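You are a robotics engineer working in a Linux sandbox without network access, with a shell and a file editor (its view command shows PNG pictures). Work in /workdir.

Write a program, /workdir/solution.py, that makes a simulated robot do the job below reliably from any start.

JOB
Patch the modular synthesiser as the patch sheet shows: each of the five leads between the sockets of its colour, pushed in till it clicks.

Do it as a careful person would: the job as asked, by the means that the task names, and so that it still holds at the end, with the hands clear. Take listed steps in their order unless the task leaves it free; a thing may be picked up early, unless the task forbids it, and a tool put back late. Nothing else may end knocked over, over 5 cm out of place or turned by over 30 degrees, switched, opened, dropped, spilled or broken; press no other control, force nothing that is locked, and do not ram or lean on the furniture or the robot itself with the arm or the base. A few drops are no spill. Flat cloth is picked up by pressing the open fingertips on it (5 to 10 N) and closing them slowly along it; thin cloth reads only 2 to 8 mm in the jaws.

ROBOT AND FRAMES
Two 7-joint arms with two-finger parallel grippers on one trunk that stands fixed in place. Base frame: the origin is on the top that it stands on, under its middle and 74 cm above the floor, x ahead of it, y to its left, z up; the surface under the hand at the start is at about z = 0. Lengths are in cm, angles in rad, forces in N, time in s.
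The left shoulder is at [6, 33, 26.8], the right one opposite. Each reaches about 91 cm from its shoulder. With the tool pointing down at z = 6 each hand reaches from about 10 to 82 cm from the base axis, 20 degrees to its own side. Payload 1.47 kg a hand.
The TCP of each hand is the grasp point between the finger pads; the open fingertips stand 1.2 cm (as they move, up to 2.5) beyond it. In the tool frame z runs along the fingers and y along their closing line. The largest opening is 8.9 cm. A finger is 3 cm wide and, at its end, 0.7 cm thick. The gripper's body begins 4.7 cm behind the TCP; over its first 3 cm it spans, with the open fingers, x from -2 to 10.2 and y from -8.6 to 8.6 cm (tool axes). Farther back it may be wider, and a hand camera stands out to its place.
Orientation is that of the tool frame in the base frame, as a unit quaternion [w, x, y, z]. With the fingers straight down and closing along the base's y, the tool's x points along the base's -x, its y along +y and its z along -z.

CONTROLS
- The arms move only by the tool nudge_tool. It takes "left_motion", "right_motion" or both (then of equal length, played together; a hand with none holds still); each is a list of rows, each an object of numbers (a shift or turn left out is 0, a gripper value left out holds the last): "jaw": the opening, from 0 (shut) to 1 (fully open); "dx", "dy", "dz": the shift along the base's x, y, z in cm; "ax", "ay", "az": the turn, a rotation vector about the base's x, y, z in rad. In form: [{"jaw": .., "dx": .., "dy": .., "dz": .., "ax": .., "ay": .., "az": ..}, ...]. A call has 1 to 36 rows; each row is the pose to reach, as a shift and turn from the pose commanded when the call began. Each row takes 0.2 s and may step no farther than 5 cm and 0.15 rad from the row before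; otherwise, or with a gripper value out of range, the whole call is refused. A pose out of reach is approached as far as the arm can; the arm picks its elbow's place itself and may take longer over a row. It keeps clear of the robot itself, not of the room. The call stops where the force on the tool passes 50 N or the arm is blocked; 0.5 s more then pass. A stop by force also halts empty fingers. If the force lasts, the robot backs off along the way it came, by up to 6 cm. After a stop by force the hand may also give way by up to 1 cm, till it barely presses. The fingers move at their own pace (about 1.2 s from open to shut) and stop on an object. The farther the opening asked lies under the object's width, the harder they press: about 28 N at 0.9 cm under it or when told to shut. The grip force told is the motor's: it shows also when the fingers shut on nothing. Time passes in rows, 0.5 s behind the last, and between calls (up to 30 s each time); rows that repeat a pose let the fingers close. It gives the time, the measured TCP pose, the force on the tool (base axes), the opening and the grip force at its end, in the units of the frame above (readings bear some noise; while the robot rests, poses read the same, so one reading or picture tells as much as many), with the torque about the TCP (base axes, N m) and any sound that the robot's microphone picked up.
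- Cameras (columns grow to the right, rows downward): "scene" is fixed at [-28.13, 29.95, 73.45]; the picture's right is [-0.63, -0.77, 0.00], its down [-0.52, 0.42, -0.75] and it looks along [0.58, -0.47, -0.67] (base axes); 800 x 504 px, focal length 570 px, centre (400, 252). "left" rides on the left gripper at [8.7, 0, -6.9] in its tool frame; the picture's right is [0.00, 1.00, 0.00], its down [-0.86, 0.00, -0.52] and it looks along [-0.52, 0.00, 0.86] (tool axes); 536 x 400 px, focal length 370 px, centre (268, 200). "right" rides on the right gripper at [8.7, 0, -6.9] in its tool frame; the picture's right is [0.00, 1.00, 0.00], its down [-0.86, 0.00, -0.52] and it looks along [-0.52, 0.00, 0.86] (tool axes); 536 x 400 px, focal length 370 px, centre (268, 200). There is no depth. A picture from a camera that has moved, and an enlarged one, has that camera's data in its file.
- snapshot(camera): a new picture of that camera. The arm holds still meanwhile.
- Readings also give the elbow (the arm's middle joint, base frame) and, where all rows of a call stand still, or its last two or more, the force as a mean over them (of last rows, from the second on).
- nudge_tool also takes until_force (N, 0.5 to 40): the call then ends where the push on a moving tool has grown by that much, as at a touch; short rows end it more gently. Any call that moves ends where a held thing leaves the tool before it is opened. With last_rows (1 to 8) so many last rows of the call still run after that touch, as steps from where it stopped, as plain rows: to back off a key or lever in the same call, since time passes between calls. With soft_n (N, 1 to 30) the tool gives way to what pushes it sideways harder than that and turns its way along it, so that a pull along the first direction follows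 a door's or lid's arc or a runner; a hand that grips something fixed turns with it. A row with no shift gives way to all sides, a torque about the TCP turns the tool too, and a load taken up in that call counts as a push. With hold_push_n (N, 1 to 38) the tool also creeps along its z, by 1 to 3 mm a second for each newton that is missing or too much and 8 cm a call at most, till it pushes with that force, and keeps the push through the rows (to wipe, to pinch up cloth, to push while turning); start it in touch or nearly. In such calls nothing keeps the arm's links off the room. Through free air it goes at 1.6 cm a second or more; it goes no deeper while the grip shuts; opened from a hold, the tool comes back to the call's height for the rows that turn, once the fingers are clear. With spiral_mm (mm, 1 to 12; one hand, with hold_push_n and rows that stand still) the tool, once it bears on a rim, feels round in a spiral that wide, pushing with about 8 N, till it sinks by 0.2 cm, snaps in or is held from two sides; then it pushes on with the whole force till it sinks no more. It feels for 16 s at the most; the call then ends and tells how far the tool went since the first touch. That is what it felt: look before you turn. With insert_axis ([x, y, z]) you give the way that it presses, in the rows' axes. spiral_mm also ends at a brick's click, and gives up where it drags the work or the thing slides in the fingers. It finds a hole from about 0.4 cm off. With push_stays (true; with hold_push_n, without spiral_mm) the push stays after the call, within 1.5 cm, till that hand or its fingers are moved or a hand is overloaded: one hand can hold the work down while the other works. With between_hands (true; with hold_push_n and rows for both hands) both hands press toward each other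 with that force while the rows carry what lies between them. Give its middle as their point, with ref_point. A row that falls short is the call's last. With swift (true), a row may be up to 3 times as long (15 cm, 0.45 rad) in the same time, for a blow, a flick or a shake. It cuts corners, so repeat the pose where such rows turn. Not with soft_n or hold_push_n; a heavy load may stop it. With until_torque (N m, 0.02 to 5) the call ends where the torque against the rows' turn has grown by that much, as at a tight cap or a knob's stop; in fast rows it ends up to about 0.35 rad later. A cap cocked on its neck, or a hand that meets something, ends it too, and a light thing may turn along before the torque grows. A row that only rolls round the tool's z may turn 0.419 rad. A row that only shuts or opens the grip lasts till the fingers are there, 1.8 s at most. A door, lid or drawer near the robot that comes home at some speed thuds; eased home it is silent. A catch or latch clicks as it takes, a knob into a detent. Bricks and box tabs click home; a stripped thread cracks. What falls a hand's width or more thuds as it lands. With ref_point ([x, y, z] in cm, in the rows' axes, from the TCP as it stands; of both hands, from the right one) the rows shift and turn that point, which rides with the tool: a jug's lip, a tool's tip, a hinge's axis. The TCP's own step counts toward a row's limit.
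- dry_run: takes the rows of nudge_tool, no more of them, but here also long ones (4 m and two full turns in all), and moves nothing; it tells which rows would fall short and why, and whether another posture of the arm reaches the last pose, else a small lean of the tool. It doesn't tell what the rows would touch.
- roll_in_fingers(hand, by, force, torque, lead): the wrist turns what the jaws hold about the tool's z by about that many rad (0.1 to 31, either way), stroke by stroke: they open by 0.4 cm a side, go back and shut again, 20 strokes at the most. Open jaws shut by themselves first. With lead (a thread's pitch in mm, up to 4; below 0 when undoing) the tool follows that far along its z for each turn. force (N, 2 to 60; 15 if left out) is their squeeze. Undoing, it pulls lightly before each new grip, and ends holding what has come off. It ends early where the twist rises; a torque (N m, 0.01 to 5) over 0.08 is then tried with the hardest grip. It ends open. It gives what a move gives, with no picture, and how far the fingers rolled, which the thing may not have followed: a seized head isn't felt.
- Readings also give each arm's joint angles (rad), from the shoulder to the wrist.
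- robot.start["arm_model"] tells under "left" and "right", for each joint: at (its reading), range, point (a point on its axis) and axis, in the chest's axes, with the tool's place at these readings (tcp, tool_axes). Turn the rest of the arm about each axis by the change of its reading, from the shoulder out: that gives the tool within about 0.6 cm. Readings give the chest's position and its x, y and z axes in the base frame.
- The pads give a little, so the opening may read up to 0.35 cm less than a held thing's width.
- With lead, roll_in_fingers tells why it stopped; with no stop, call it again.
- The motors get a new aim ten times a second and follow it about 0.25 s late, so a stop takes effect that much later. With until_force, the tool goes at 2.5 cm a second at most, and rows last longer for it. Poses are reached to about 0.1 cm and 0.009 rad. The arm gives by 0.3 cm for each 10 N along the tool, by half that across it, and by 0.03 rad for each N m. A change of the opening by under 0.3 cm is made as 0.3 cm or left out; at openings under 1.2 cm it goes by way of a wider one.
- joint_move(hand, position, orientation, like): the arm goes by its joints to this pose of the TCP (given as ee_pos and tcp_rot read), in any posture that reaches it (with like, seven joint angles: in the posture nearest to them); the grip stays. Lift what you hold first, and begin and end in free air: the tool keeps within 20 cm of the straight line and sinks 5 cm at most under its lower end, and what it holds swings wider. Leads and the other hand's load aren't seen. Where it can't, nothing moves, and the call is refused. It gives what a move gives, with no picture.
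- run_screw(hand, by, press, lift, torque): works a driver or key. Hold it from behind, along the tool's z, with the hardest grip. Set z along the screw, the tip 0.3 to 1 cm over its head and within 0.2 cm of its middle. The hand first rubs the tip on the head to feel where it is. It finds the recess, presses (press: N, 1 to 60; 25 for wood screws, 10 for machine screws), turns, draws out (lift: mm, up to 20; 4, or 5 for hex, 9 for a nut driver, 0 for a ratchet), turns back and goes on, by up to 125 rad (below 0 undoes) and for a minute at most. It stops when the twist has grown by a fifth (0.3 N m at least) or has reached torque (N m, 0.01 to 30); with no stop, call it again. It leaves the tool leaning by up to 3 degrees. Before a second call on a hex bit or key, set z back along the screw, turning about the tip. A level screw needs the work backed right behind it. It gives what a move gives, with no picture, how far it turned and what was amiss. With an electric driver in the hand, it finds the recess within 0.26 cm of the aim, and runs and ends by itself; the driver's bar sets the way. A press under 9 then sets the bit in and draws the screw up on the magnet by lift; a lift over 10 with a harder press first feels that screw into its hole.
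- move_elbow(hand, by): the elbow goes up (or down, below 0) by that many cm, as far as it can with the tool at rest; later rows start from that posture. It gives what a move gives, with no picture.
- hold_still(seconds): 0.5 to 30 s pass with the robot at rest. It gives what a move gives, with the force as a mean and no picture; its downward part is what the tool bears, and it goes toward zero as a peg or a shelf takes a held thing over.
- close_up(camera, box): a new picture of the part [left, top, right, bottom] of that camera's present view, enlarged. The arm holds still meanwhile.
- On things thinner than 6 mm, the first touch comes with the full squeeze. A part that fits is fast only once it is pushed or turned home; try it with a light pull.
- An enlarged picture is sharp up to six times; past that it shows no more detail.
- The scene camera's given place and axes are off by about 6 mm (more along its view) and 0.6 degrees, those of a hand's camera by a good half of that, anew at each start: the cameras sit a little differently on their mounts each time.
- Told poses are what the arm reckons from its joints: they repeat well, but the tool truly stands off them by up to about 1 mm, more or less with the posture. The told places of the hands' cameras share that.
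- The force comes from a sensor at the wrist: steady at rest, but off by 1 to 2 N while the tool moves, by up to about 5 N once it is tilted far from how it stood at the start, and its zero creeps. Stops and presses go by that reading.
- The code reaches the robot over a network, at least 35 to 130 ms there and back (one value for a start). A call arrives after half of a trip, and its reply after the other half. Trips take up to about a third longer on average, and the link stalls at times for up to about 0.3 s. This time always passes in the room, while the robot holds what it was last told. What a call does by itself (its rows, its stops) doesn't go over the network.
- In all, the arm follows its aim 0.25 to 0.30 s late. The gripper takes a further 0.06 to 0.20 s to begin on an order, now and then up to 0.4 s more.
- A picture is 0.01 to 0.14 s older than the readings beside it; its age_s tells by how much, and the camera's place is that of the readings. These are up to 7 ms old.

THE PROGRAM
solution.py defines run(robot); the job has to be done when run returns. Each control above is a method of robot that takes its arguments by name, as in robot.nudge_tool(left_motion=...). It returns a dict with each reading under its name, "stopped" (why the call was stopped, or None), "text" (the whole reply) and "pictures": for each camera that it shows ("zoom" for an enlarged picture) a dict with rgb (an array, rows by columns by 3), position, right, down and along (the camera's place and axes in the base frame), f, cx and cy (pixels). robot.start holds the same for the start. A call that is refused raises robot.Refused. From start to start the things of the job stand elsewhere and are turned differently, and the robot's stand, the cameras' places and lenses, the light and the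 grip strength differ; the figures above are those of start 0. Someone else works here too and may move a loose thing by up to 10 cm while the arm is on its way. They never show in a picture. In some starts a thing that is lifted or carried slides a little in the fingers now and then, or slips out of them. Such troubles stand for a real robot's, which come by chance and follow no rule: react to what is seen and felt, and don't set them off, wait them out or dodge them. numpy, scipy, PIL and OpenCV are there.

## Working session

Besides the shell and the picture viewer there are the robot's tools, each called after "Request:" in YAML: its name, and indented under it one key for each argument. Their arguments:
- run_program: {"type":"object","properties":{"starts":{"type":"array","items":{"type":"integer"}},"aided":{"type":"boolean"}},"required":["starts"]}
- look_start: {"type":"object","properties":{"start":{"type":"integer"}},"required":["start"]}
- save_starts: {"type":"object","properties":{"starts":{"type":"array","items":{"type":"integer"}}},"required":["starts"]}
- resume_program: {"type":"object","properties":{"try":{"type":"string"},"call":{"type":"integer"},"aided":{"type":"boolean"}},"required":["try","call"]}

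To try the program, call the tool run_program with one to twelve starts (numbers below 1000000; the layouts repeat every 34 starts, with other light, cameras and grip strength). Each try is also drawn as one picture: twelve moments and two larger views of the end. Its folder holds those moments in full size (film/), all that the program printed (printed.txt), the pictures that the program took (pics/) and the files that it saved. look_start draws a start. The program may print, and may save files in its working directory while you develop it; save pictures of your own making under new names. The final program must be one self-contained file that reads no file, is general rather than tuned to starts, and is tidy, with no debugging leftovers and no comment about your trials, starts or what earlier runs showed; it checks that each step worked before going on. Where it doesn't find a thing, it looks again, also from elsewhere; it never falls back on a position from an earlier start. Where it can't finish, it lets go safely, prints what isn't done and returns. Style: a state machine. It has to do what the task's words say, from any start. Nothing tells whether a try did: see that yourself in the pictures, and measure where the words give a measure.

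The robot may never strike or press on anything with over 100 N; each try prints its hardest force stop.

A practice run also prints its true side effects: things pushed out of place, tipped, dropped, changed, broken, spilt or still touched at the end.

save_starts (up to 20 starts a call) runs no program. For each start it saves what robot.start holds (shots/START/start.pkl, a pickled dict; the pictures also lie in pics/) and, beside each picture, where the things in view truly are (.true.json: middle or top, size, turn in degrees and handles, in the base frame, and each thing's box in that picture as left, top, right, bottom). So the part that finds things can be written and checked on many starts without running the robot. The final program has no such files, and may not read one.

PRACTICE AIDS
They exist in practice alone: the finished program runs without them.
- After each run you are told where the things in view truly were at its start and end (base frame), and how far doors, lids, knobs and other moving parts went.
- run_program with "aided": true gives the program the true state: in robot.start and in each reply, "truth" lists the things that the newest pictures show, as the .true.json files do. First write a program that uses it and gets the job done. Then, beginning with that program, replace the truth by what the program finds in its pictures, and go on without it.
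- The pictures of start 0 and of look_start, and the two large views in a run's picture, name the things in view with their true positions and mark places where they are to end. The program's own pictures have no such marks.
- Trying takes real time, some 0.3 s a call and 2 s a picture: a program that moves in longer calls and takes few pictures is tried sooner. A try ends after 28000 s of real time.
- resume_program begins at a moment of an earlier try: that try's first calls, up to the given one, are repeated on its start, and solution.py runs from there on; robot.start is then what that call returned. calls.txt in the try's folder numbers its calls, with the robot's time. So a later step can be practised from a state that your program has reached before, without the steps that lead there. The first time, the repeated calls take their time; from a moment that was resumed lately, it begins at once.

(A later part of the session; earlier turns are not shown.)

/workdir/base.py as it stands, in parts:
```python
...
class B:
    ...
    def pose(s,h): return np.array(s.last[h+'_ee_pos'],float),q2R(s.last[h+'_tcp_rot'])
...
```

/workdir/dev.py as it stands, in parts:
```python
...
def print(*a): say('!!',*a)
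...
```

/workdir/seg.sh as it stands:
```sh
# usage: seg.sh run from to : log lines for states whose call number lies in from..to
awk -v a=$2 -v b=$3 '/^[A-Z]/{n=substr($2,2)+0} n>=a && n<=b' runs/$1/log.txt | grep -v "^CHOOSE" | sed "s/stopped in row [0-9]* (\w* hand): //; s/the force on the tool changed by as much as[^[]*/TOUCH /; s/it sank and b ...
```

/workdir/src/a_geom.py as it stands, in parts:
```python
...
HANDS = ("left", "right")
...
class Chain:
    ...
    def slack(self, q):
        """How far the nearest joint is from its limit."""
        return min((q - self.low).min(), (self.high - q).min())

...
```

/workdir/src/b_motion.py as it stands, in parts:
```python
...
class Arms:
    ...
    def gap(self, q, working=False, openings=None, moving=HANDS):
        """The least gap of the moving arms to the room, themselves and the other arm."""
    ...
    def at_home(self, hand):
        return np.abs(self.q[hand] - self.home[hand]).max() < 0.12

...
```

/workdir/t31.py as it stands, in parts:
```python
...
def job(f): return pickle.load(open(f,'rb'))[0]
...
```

View /workdir/tmp/a.png

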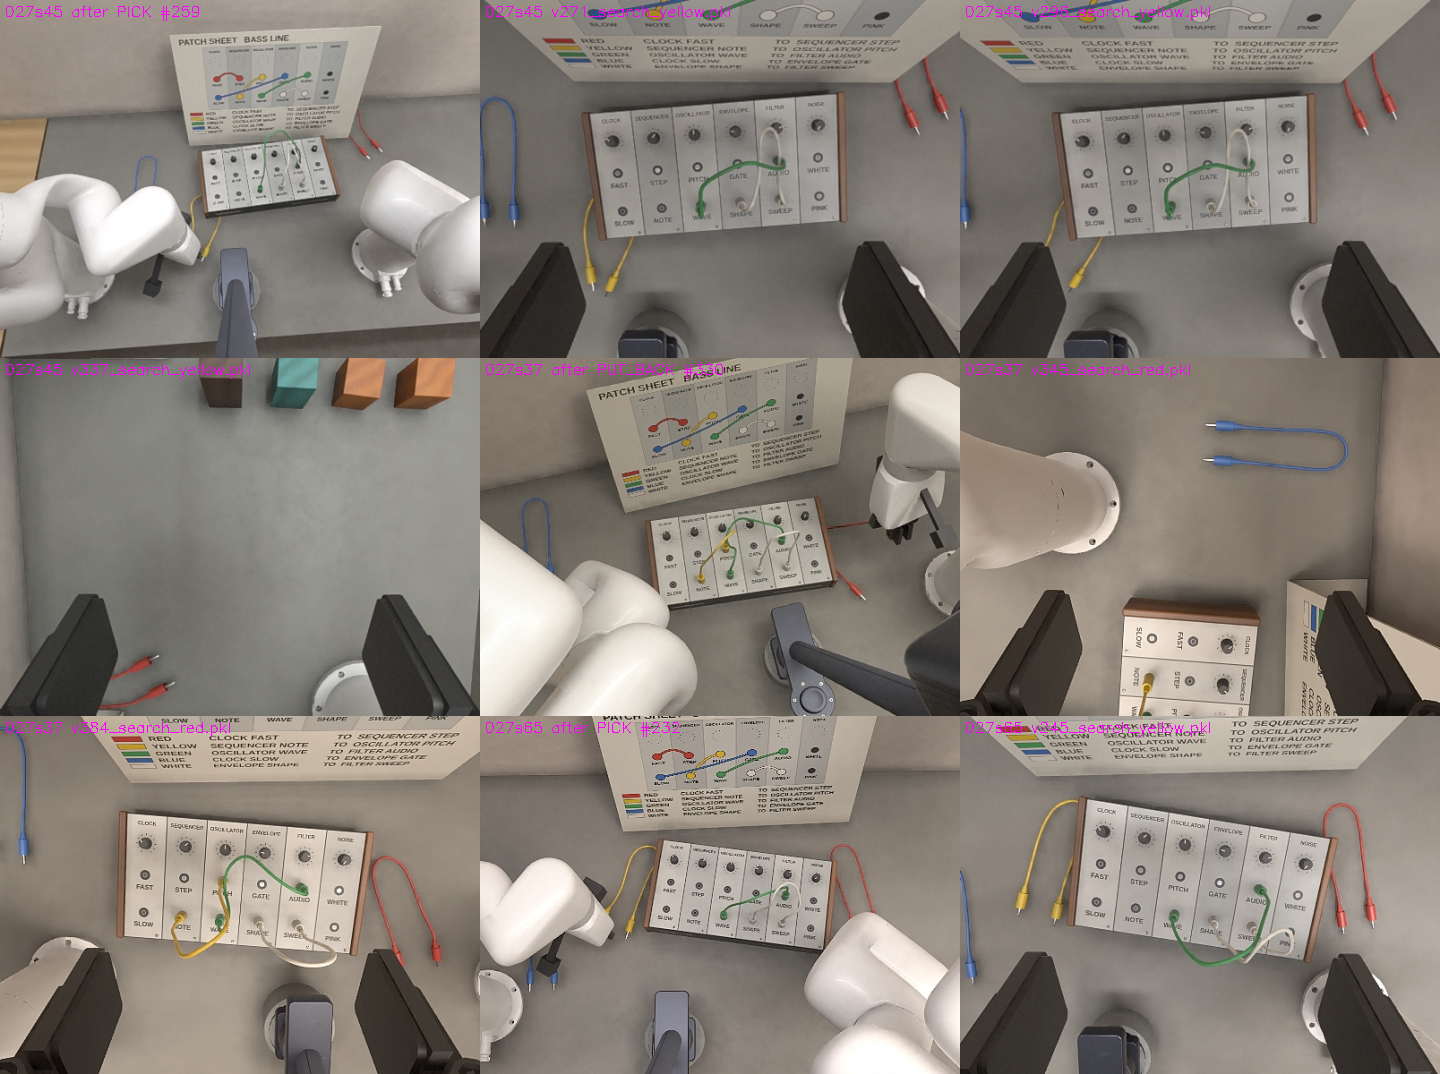

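```bash
cd /workdir && bash seg.sh 027_start45 532 560 170; echo; bash seg.sh 027_start50 380 400 170;  bash seg.sh 027_start50 540 600 200; echo; bash seg.sh 027_start58 0 100 260 | head -12; grep -A1 "^SEARCH" runs/027_start58/log.txt | tail -3 | cut -c1-200; echo;  bash seg.sh 027_start38 140 152 170; echo;  bash seg.sh 027_start61 195 240 170; bash seg.sh 027_start61 338 345 170; echo; bash seg.sh 027_start37 530 640 170
```

```text
INSERT_FIRST #532 t=929 blue left 
   #537 TOUCH 'right', [26.53, -15.69, 9.53], [0.1, -0.4, 1.2], 1.23)] d-0.22
   #539 held_plug 0.71 [ 0.22 -0.    3.55] [0.43 0.   0.9 ] err [ 0.45 -0.02 -0.18] tilt 2/0
   #541 TOUCH 'right', [28.05, -15.52, 9.5], [-0.6, -1.0, 1.5], 1.23)] d0.00
   #543  'right', [28.22, -15.92, 9.13], [1.6, -3.3, 7.6], 1.16)] d0.37
!! INSERT_FIRST: the blue plug does not click in
RECOVER #544 t=963 blue left 
INSERT_FIRST #547 t=965 blue left 
   #552 TOUCH 'right', [26.49, -15.6, 9.13], [0.2, -0.5, 0.9], 1.16)] d0.36
   #554 held_plug 0.71 [0.6  0.05 2.96] [0.43 0.   0.9 ] err [ 1.13  0.07 -0.58] tilt 0/11
   #556 TOUCH 'right', [27.44, -14.8, 9.25], [-0.6, -1.0, 1.6], 1.16)] d-0.08
   #558  'right', [27.23, -14.63, 8.77], [-2.5, -4.0, 9.5], 1.16)] d0.39
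!! INSERT_FIRST: the blue plug does not click in

CLEAR #380 t=669 blue left ['barrel', (0, -25)]
   refine_lying none
CLEAR #386 t=674 blue left ['pin', (0, -25)]
   #390 refine_lying 0.76 [22.29 30.69  0.6 ] [-0.98 -0.19 -0.  ] err [ 0.07 -0.04  0.  ] tilt 90/90
   #393 TOUCH 'left', [21.34, 30.51, 3.46], [0.0, -0.7, 1.5], 1.96)] 
!! CLEAR: the left hand does not hold the blue plug
RECOVER #396 t=693 blue left 
CLEAR #543 t=946 blue left ['barrel', (0, -25)]
   #547 refine_lying 0.92 [21.89 32.29  0.56] [-0.93 -0.35 -0.02] err [ 0.03  0.01 -0.01] tilt 89/90
   #550 TOUCH 'left', [22.77, 32.62, 4.06], [-0.1, -0.6, 0.5], 2.56)] 
!! CLEAR: the left hand does not hold the blue plug
RECOVER #553 t=962 blue left 
SEARCH #560 t=974 blue left 
   [23.13 -2.5   0.  ] 15.949447722247353 set() {'red': [], 'yellow': [], 'green': [], 'blue': [([22.0, 32.0],)], 'white': []}
CLEAR #597 t=1022 blue left ['pin', (0, -25)]
   #601 refine_lying 0.80 [21.94 32.3   0.54] [-0.93 -0.36 -0.04] err [ 0.08  0.03 -0.03] tilt 88/90
   #604 TOUCH 'left', [21.08, 31.88, 3.58], [-0.5, -0.8, 2.1], 2.0)] 
!! CLEAR: the left hand does not hold the blue plug

SURVEY #0 t=0 None left 
   [ 25.12 -23.31   0.  ] 1.6885248375574253 set() {'red': [([28.0, -49.0],), ([26.0, -45.0],)], 'yellow': [([9.0, -0.0],), ([10.0, -4.0],)], 'green': [([9.0, -50.0],), ([6.0, -46.0],)], 'blue': [([14.0, 15.0],), ([14.0, 11.0],)], 'white': [([14.0, 26.0],), ([
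CLEAR #41 t=64 white left ['barrel', (0, -38)]
   #45 refine_lying 1.01 [13.68 26.24  0.56] [-0.92 -0.38 -0.03] err [-0.09 -0.12 -0.02] tilt 89/90
!! CLEAR: the left hand fell short
RECOVER #48 t=74 white left 
SEARCH #54 t=82 white left 
   [ 25.24 -23.28   0.  ] 1.6419867933967291 set() {'red': [([28.0, -49.0],), ([26.0, -45.0],)], 'yellow': [([9.0, -0.0],), ([10.0, -4.0],)], 'green': [([9.0, -50.0],), ([6.0, -46.0],)], 'blue': [([14.0, 11.0],), ([14.0, 15.0],)], 'white': [([14.0, 26.0],), ([
CLEAR #68 t=106 white left ['barrel', (0, -38)]
   #71 refine_lying 0.94 [15.37 22.36  0.56] [-0.92 -0.39 -0.02] err [ 0.   -0.09 -0.02] tilt 89/90
PICK #81 t=137 white left ['pin', (0, 0)]
   #84 refine_lying 1.02 [28.02 24.85  0.59] [-0.47 -0.89 -0.01] err [-0.06 -0.05 -0.  ] tilt 90/90
--
SEARCH #570 t=974 real=2036 green right 
   [ 25.27 -23.25   0.  ] 2.3204302685374527 set() {'red': [], 'yellow': [], 'green': [([9.0, -50.0],), ([6.0, -46.0],)], 'blue': [], 'white': []}

PICK #152 t=290 green right ['pin', (0, 0)]
   #155 refine_lying 0.89 [ 30.47 -31.17   0.58] [-0.66  0.75 -0.01] err [-0.04  0.05 -0.01] tilt 89/90
   #158 TOUCH 'right', [29.38, -29.92, 3.52], [-0.1, 0.0, 0.1], 1.96)] 
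!! PICK: the right hand does not hold the green plug

PICK #207 t=361 green right ['pin', (0, 0)]
   #210 refine_lying 0.97 [ 25.07 -45.9    0.59] [-0.65 -0.76 -0.01] err [ 0.06 -0.02 -0.  ] tilt 89/90
   #212 TOUCH 'right', [23.94, -47.23, 5.32], [-0.2, 0.4, -0.3], 1.95)] 
!! PICK: something is in the way of the plug
RECOVER #213 t=369 green right 
SEARCH #219 t=378 green right 
   [22.91  8.53  0.  ] -19.205799729910378 set() {'red': [([30.0, -14.0],), ([27.0, -17.0],)], 'yellow': [([29.0, 32.0], 'blue'), ([28.0, 36.0],)], 'green': [([18.0, -27.
PICK #238 t=408 green right ['pin', (0, 0)]
   #241 refine_lying 0.96 [ 25.08 -45.9    0.57] [-0.65 -0.76 -0.02] err [ 0.06 -0.02 -0.01] tilt 89/90
   #243 TOUCH 'right', [24.01, -47.22, 5.33], [0.2, 0.1, 0.0], 1.95)] 
!! PICK: something is in the way of the plug
INSERT_SECOND #338 t=578 yellow left 
!! INSERT_SECOND: the right hand fell short

INSERT_FIRST #539 t=1011 blue right 
   #544 TOUCH 'left', [16.86, 21.46, 9.55], [-0.1, 0.3, 0.3], 1.22)] d-0.25
   #546 held_plug 0.82 [-0.43  0.11  3.88] [0.43 0.   0.9 ] err [-0.11  0.06  0.08] tilt 1/1
   #548 TOUCH 'left', [18.57, 21.57, 8.64], [-0.5, 0.8, 0.5], 1.22)] d0.87
   #550 standing 1.06 [16.61 20.78  5.4 ] [-0. -0. -1.] err [-0.09 -0.12  0.1 ] tilt 0/1
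   #553 TOUCH ['heard: snap'] [('left', [17.26, 21.03, 7.83], [-0.6, 5.8, 0.8], 1.19)] d1.50
   #555 standing 0.94 [16.61 20.78  4.83] [-0. -0. -1.] err [-0.19 -0.12  0.03] tilt 0/1
TAKE #559 t=1046 blue right 
   #567 plug_in_air 1.02 [16.73 10.77 23.88] [-0.   -0.86 -0.5 ] err [ 0.03 -0.05 -0.07] tilt 60/59
INSERT_SECOND #578 t=1073 blue right 
   #583 TOUCH 'left', [18.44, 5.24, 9.22], [-0.6, -0.2, 0.8], 1.15)] d0.11
   #585 held_plug 0.71 [ 0.08 -0.09  3.1 ] [0.28 0.   0.96] err [-0.08 -0.11 -0.01] tilt 2/0
   #587 TOUCH 'left', [19.76, 5.1, 8.39], [-1.1, 0.4, 1.1], 1.15)] d0.81
   #588 TOUCH ['heard: snap'] [('left', [19.82, 5.14, 7.81], [-0.8, 0.8, 1.0], 1.15)] d1.39
   #590 standing 0.96 [20.51  5.53  4.82] [-0. -0. -1.] err [0.11 0.03 0.02] tilt 0/1
VERIFY #593 t=1100 blue right 
!! VERIFY: the white lead has come out
RECOVER #604 t=1115 white right 
UNPLUG #611 t=1125 white right 
   #628  ['heard: pop'] [('left', [14.2, 6.49, 10.36], [-0.4, 0.3, 0.1], 1.22)] 
PUT_BACK #629 t=1153 white right 
   #631 TOUCH 'left', [19.04, 6.45, 31.6], [-0.6, 0.1, -0.7], 1.22)] 
!! PUT_BACK: the white lead is caught
RECOVER #632 t=1164 white right 
PUT_BACK #635 t=1167 white right 
   #636 TOUCH 'left', [18.95, 6.51, 33.51], [-0.6, -0.3, -2.2], 1.22)] 
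!! PUT_BACK: the white lead is caught
RECOVER #637 t=1169 white right 
PUT_BACK #640 t=1172 white right 
   #641 TOUCH 'left', [18.9, 6.51, 34.15], [-0.9, -0.3, -3.1], 1.22)] 
!! PUT_BACK: the white lead is caught
```

```bash
cd /workdir && python sc.py 027s38:v155 027s38:160 027s61:v210 027s61:213 027s50:v547 027s50:v390 027s45:v539 027s37:v598 027s65:v275; grep -B1 -A3 "green" runs/027_start58/log.txt | grep -v "^CHOOSE\|^--" | tail -32 | cut -c1-130 | head -24
```

```text
CLEAR #489 t=871 real=1852 green right ['barrel', (0, 25)]
   refine_lying none
CLEAR #495 t=879 real=1867 green right ['barrel', (0, 37)]
   refine_lying none
SEARCH #501 t=886 real=1880 green right 
   [ 25.25 -23.29   0.  ] 2.361193397866305 set() {'red': [], 'yellow': [], 'green': [([9.0, -50.0],), ([6.0, -46.0],)], 'blue': [
CLEAR #512 t=900 real=1908 green right ['barrel', (0, 25)]
   refine_lying none
CLEAR #518 t=908 real=1922 green right ['barrel', (0, 37)]
   refine_lying none
SEARCH #524 t=916 real=1935 green right 
   [ 25.23 -23.25   0.  ] 2.327539473827336 set() {'red': [], 'yellow': [], 'green': [([9.0, -50.0],), ([6.0, -46.0],)], 'blue': [
CLEAR #535 t=929 real=1960 green right ['barrel', (0, 25)]
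   refine_lying none
CLEAR #541 t=937 real=1975 green right ['barrel', (0, 37)]
   refine_lying none
SEARCH #547 t=944 real=1986 green right 
   [ 25.26 -23.26   0.  ] 2.3137736775108046 set() {'red': [], 'yellow': [], 'green': [([9.0, -50.0],), ([6.0, -46.0],)], 'blue': 
CLEAR #558 t=958 real=2011 green right ['barrel', (0, 25)]
   refine_lying none
CLEAR #564 t=966 real=2025 green right ['barrel', (0, 37)]
   refine_lying none
SEARCH #570 t=974 real=2036 green right 
   [ 25.27 -23.25   0.  ] 2.3204302685374527 set() {'red': [], 'yellow': [], 'green': [([9.0, -50.0],), ([6.0, -46.0],)], 'blue': 
```

View /workdir/tmp/a.png

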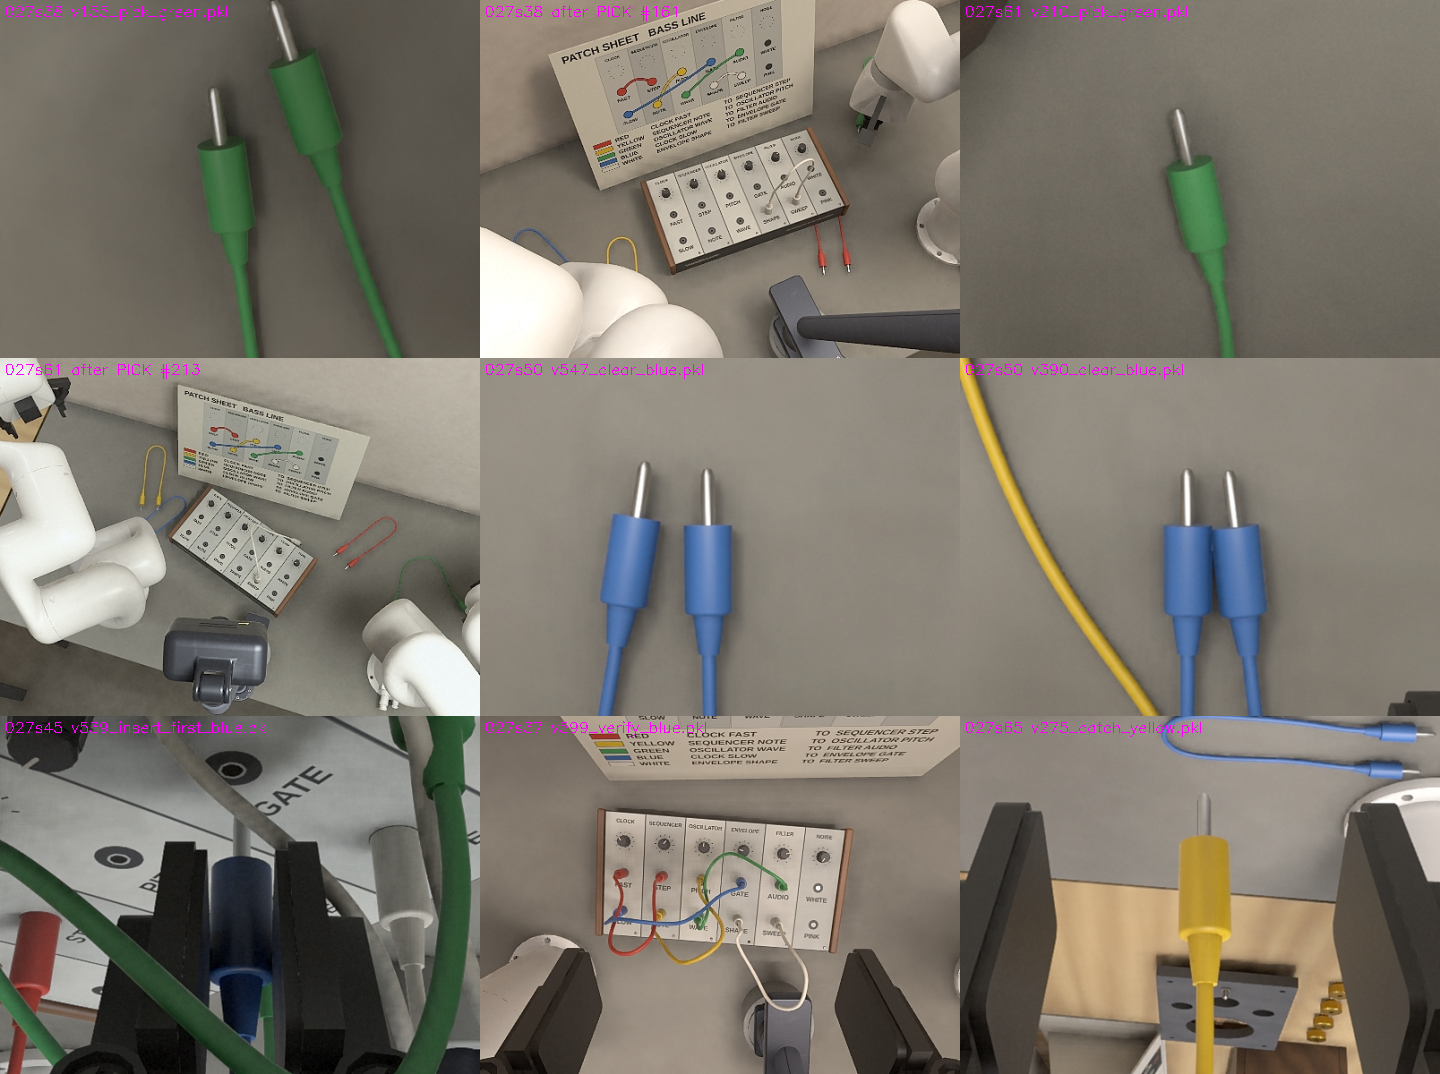

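```bash
cd /workdir && cat t31.py | head -20; cat > t62.py <<'EOF'
from t31 import *
for r,n in (('61',213),('65',279),('42',None),('53',None),('58',48),('61',341),('38',396)):
    D='runs/027_start'+r
    if n is None:
        Ls=open(D+'/log.txt').read().split('\n'); k=[i for i,l in enumerate(Ls) if 'fell short' in l][0]; print('\n'.join(l[:150] for l in Ls[k-3:k+1])); n=int(Ls[k+1].split()[1][1:])
    f=min(glob.glob(D+'/job*.pk'),key=lambda f:abs(int(f[-6:-3])-n)); j=job(f); a=j.arms
    print(r,f[-9:],j.state.name,j.holder)
    for h in HANDS:
        if not a.at_home(h): print('  ',h,a.pose[h].round(1),'q',a.q[h].round(2),'slack %.2f'%a.chain[h].slack(a.q[h]),'w',a.width[h],'gap %.1f %.1f'%(a.gap(a.q,True,None,[h]),a.gap(a.q,False,None,[h])))
print(a.chain['left'].low.round(2),a.chain['left'].high.round(2))
EOF
python t62.py; cat src/f_plug.py | sed -n 1,400p | grep -n "^def \|^class \|    def "
```

```text
from dv import *
import types
m=sys.modules['solmod']=types.ModuleType('solmod')
for k,v in list(globals().items()):
    if isinstance(v,type): setattr(m,k,v)
def job(f): return pickle.load(open(f,'rb'))[0]
def cases(pattern):
    for D in sorted(glob.glob(pattern)):
        L=open(D+'/log.txt').read().split('\n')
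        for i,l in enumerate(L):
            if l.startswith('INSERT'):
                n=int(l.split()[1][1:]); seg=[]
                for x in L[i+1:]:
                    if not x.startswith('  '): break
                    seg.append(x)
                k=[i for i,x in enumerate(seg) if 'held_plug' in x]
                if not k: continue
                k=k[0]; j=job(D+'/job%03d.pk'%n); v=load(glob.glob(D+'/v%03d_*'%int(seg[k].split()[0][1:]))[0])
                z=float(re.search(r"\[\('\w+', \[\S+ \S+ (\S+)\]",seg[k-1]).group(1)); pose=v.d['pose'][v.d['hand']]
                yield D[5:8]+'s'+D.split('start')[1]+'#%d'%n,j,v,pose,PANEL_Z+pose[2]-z
61 job213.pk RECOVER right
   right [  23.9  -47.2    5.3 -490.7    0.1   -0.4] q [-0.58 -0.5  -0.13  3.09 -0.12  0.55  1.69] slack 0.07 w 1.95 gap 3.8 -3.1
65 job279.pk RECOVER left
   left [ 22.   11.9  52.  449.8   0.1   0.2] q [ 0.85 -0.48  0.04  1.62  0.02  2.    2.46] slack 0.59 w 0.37 gap 13.8 13.8
   right [ 22.4  -0.9  25.  -87.9  17.5  -4.8] q [ 0.79 -0.64  0.24  2.62  0.32  0.87  2.38] slack 0.53 w 0.0 gap 13.8 2.4
CHOOSE #328 t=603 real=1253 red right 
PICK #328 t=603 real=1254 blue left ['pin', (0, 0)]
   #332 refine_lying 0.95 [27.38 25.46  0.59] [-0.99  0.14 -0.02] err [-0.03 -0.07  0.01] tilt 89/88
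!! PICK: the left hand fell short
42 job336.pk RECOVER left
   left [ 25.6  25.7   5.1 531.6   0.1   0.2] q [ 0.05 -0.63  0.49  3.13  0.48  0.63  3.06] slack -0.01 w 1.96 gap 1.3 -3.3
CHOOSE #144 t=248 real=496 green right 
CLEAR #144 t=248 real=497 green right ['barrel', (12, -38)]
   #149 refine_lying 0.78 [  9.21 -22.28   0.58] [-0.92  0.39 -0.01] err [-0.06 -0.03 -0.02] tilt 90/90
!! CLEAR: the right hand fell short
53 job152.pk RECOVER right
   right [  11.   -22.8    9.3 -550.7  -38.    -0. ] q [ 0.94 -0.81 -0.72  3.07 -0.09  1.28 -2.37] slack 0.09 w 2.57 gap 0.8 0.8
58 job048.pk RECOVER left
   left [ 15.5  26.9   9.4 202.7 -38.1   0. ] q [ 0.64 -0.68 -0.72  2.99 -0.09  1.29 -2.52] slack 0.17 w 2.61 gap 1.0 0.9
61 job338.pk INSERT_SECOND left
   right [  24.6   18.6   26.  -309.7  -29.1  -32.3] q [ 1.16 -0.06 -0.02  2.24  0.93  0.54 -0.61] slack 0.92 w 1.19 gap 7.4 3.1
38 job396.pk RECOVER right
   right [  6.3  -8.3   8.4 160.5  -0.1   0.1] q [ 1.47 -0.55  0.11  3.    0.09  0.69 -1.31] slack 0.16 w 2.6 gap 0.4 0.1
[-3.05 -2.02 -3.05  0.55 -3.05 -1.66 -3.05] [3.05 2.06 3.05 3.16 3.05 3.11 3.05]
10:class Plug:
13:    def __init__(self, front, axis, score=0.0):
17:    def along(self, distance):
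20:    def balls(self):
26:    def in_tool(self, pose):
29:    def in_base(self, pose):
33:def colour_cast(views):
40:def ink_of(view, colour, scale):
57:def outline():
84:def outline_pixels(view, fronts, axes):
105:class Likeness:
110:    def __init__(self, view, colour, near, ink=1.0):
117:    def steps(self, fronts, axes, level):
125:    def __call__(self, fronts, axes, level):
135:    def edges(self, plug, reach):
153:class Family:
156:    def __init__(self, guess, spread, leans):
159:    def plugs(self, values):
164:    def plug(self, values, score=0.0):
167:    def scores(self, likenesses, values, level):
171:    def search(self, likenesses, draws):
189:    def polish(self, likenesses, values):
191:        def misses(values):
208:    def fit(self, likenesses, draws, starts=()):
216:def lying_family(guess, doubt):
222:def fit_airborne(likenesses, guess, doubt):
231:def fit_held(like, held, pose, tip_level):
238:    def best(options):
253:def fit_standing(like, mouth):
266:def fit_lying(like, guess):
272:def search_lying(view, colour, level=0.0):
296:def facing(like, plug):
301:    def cord(option):
309:def tangles(view, plugs):
```

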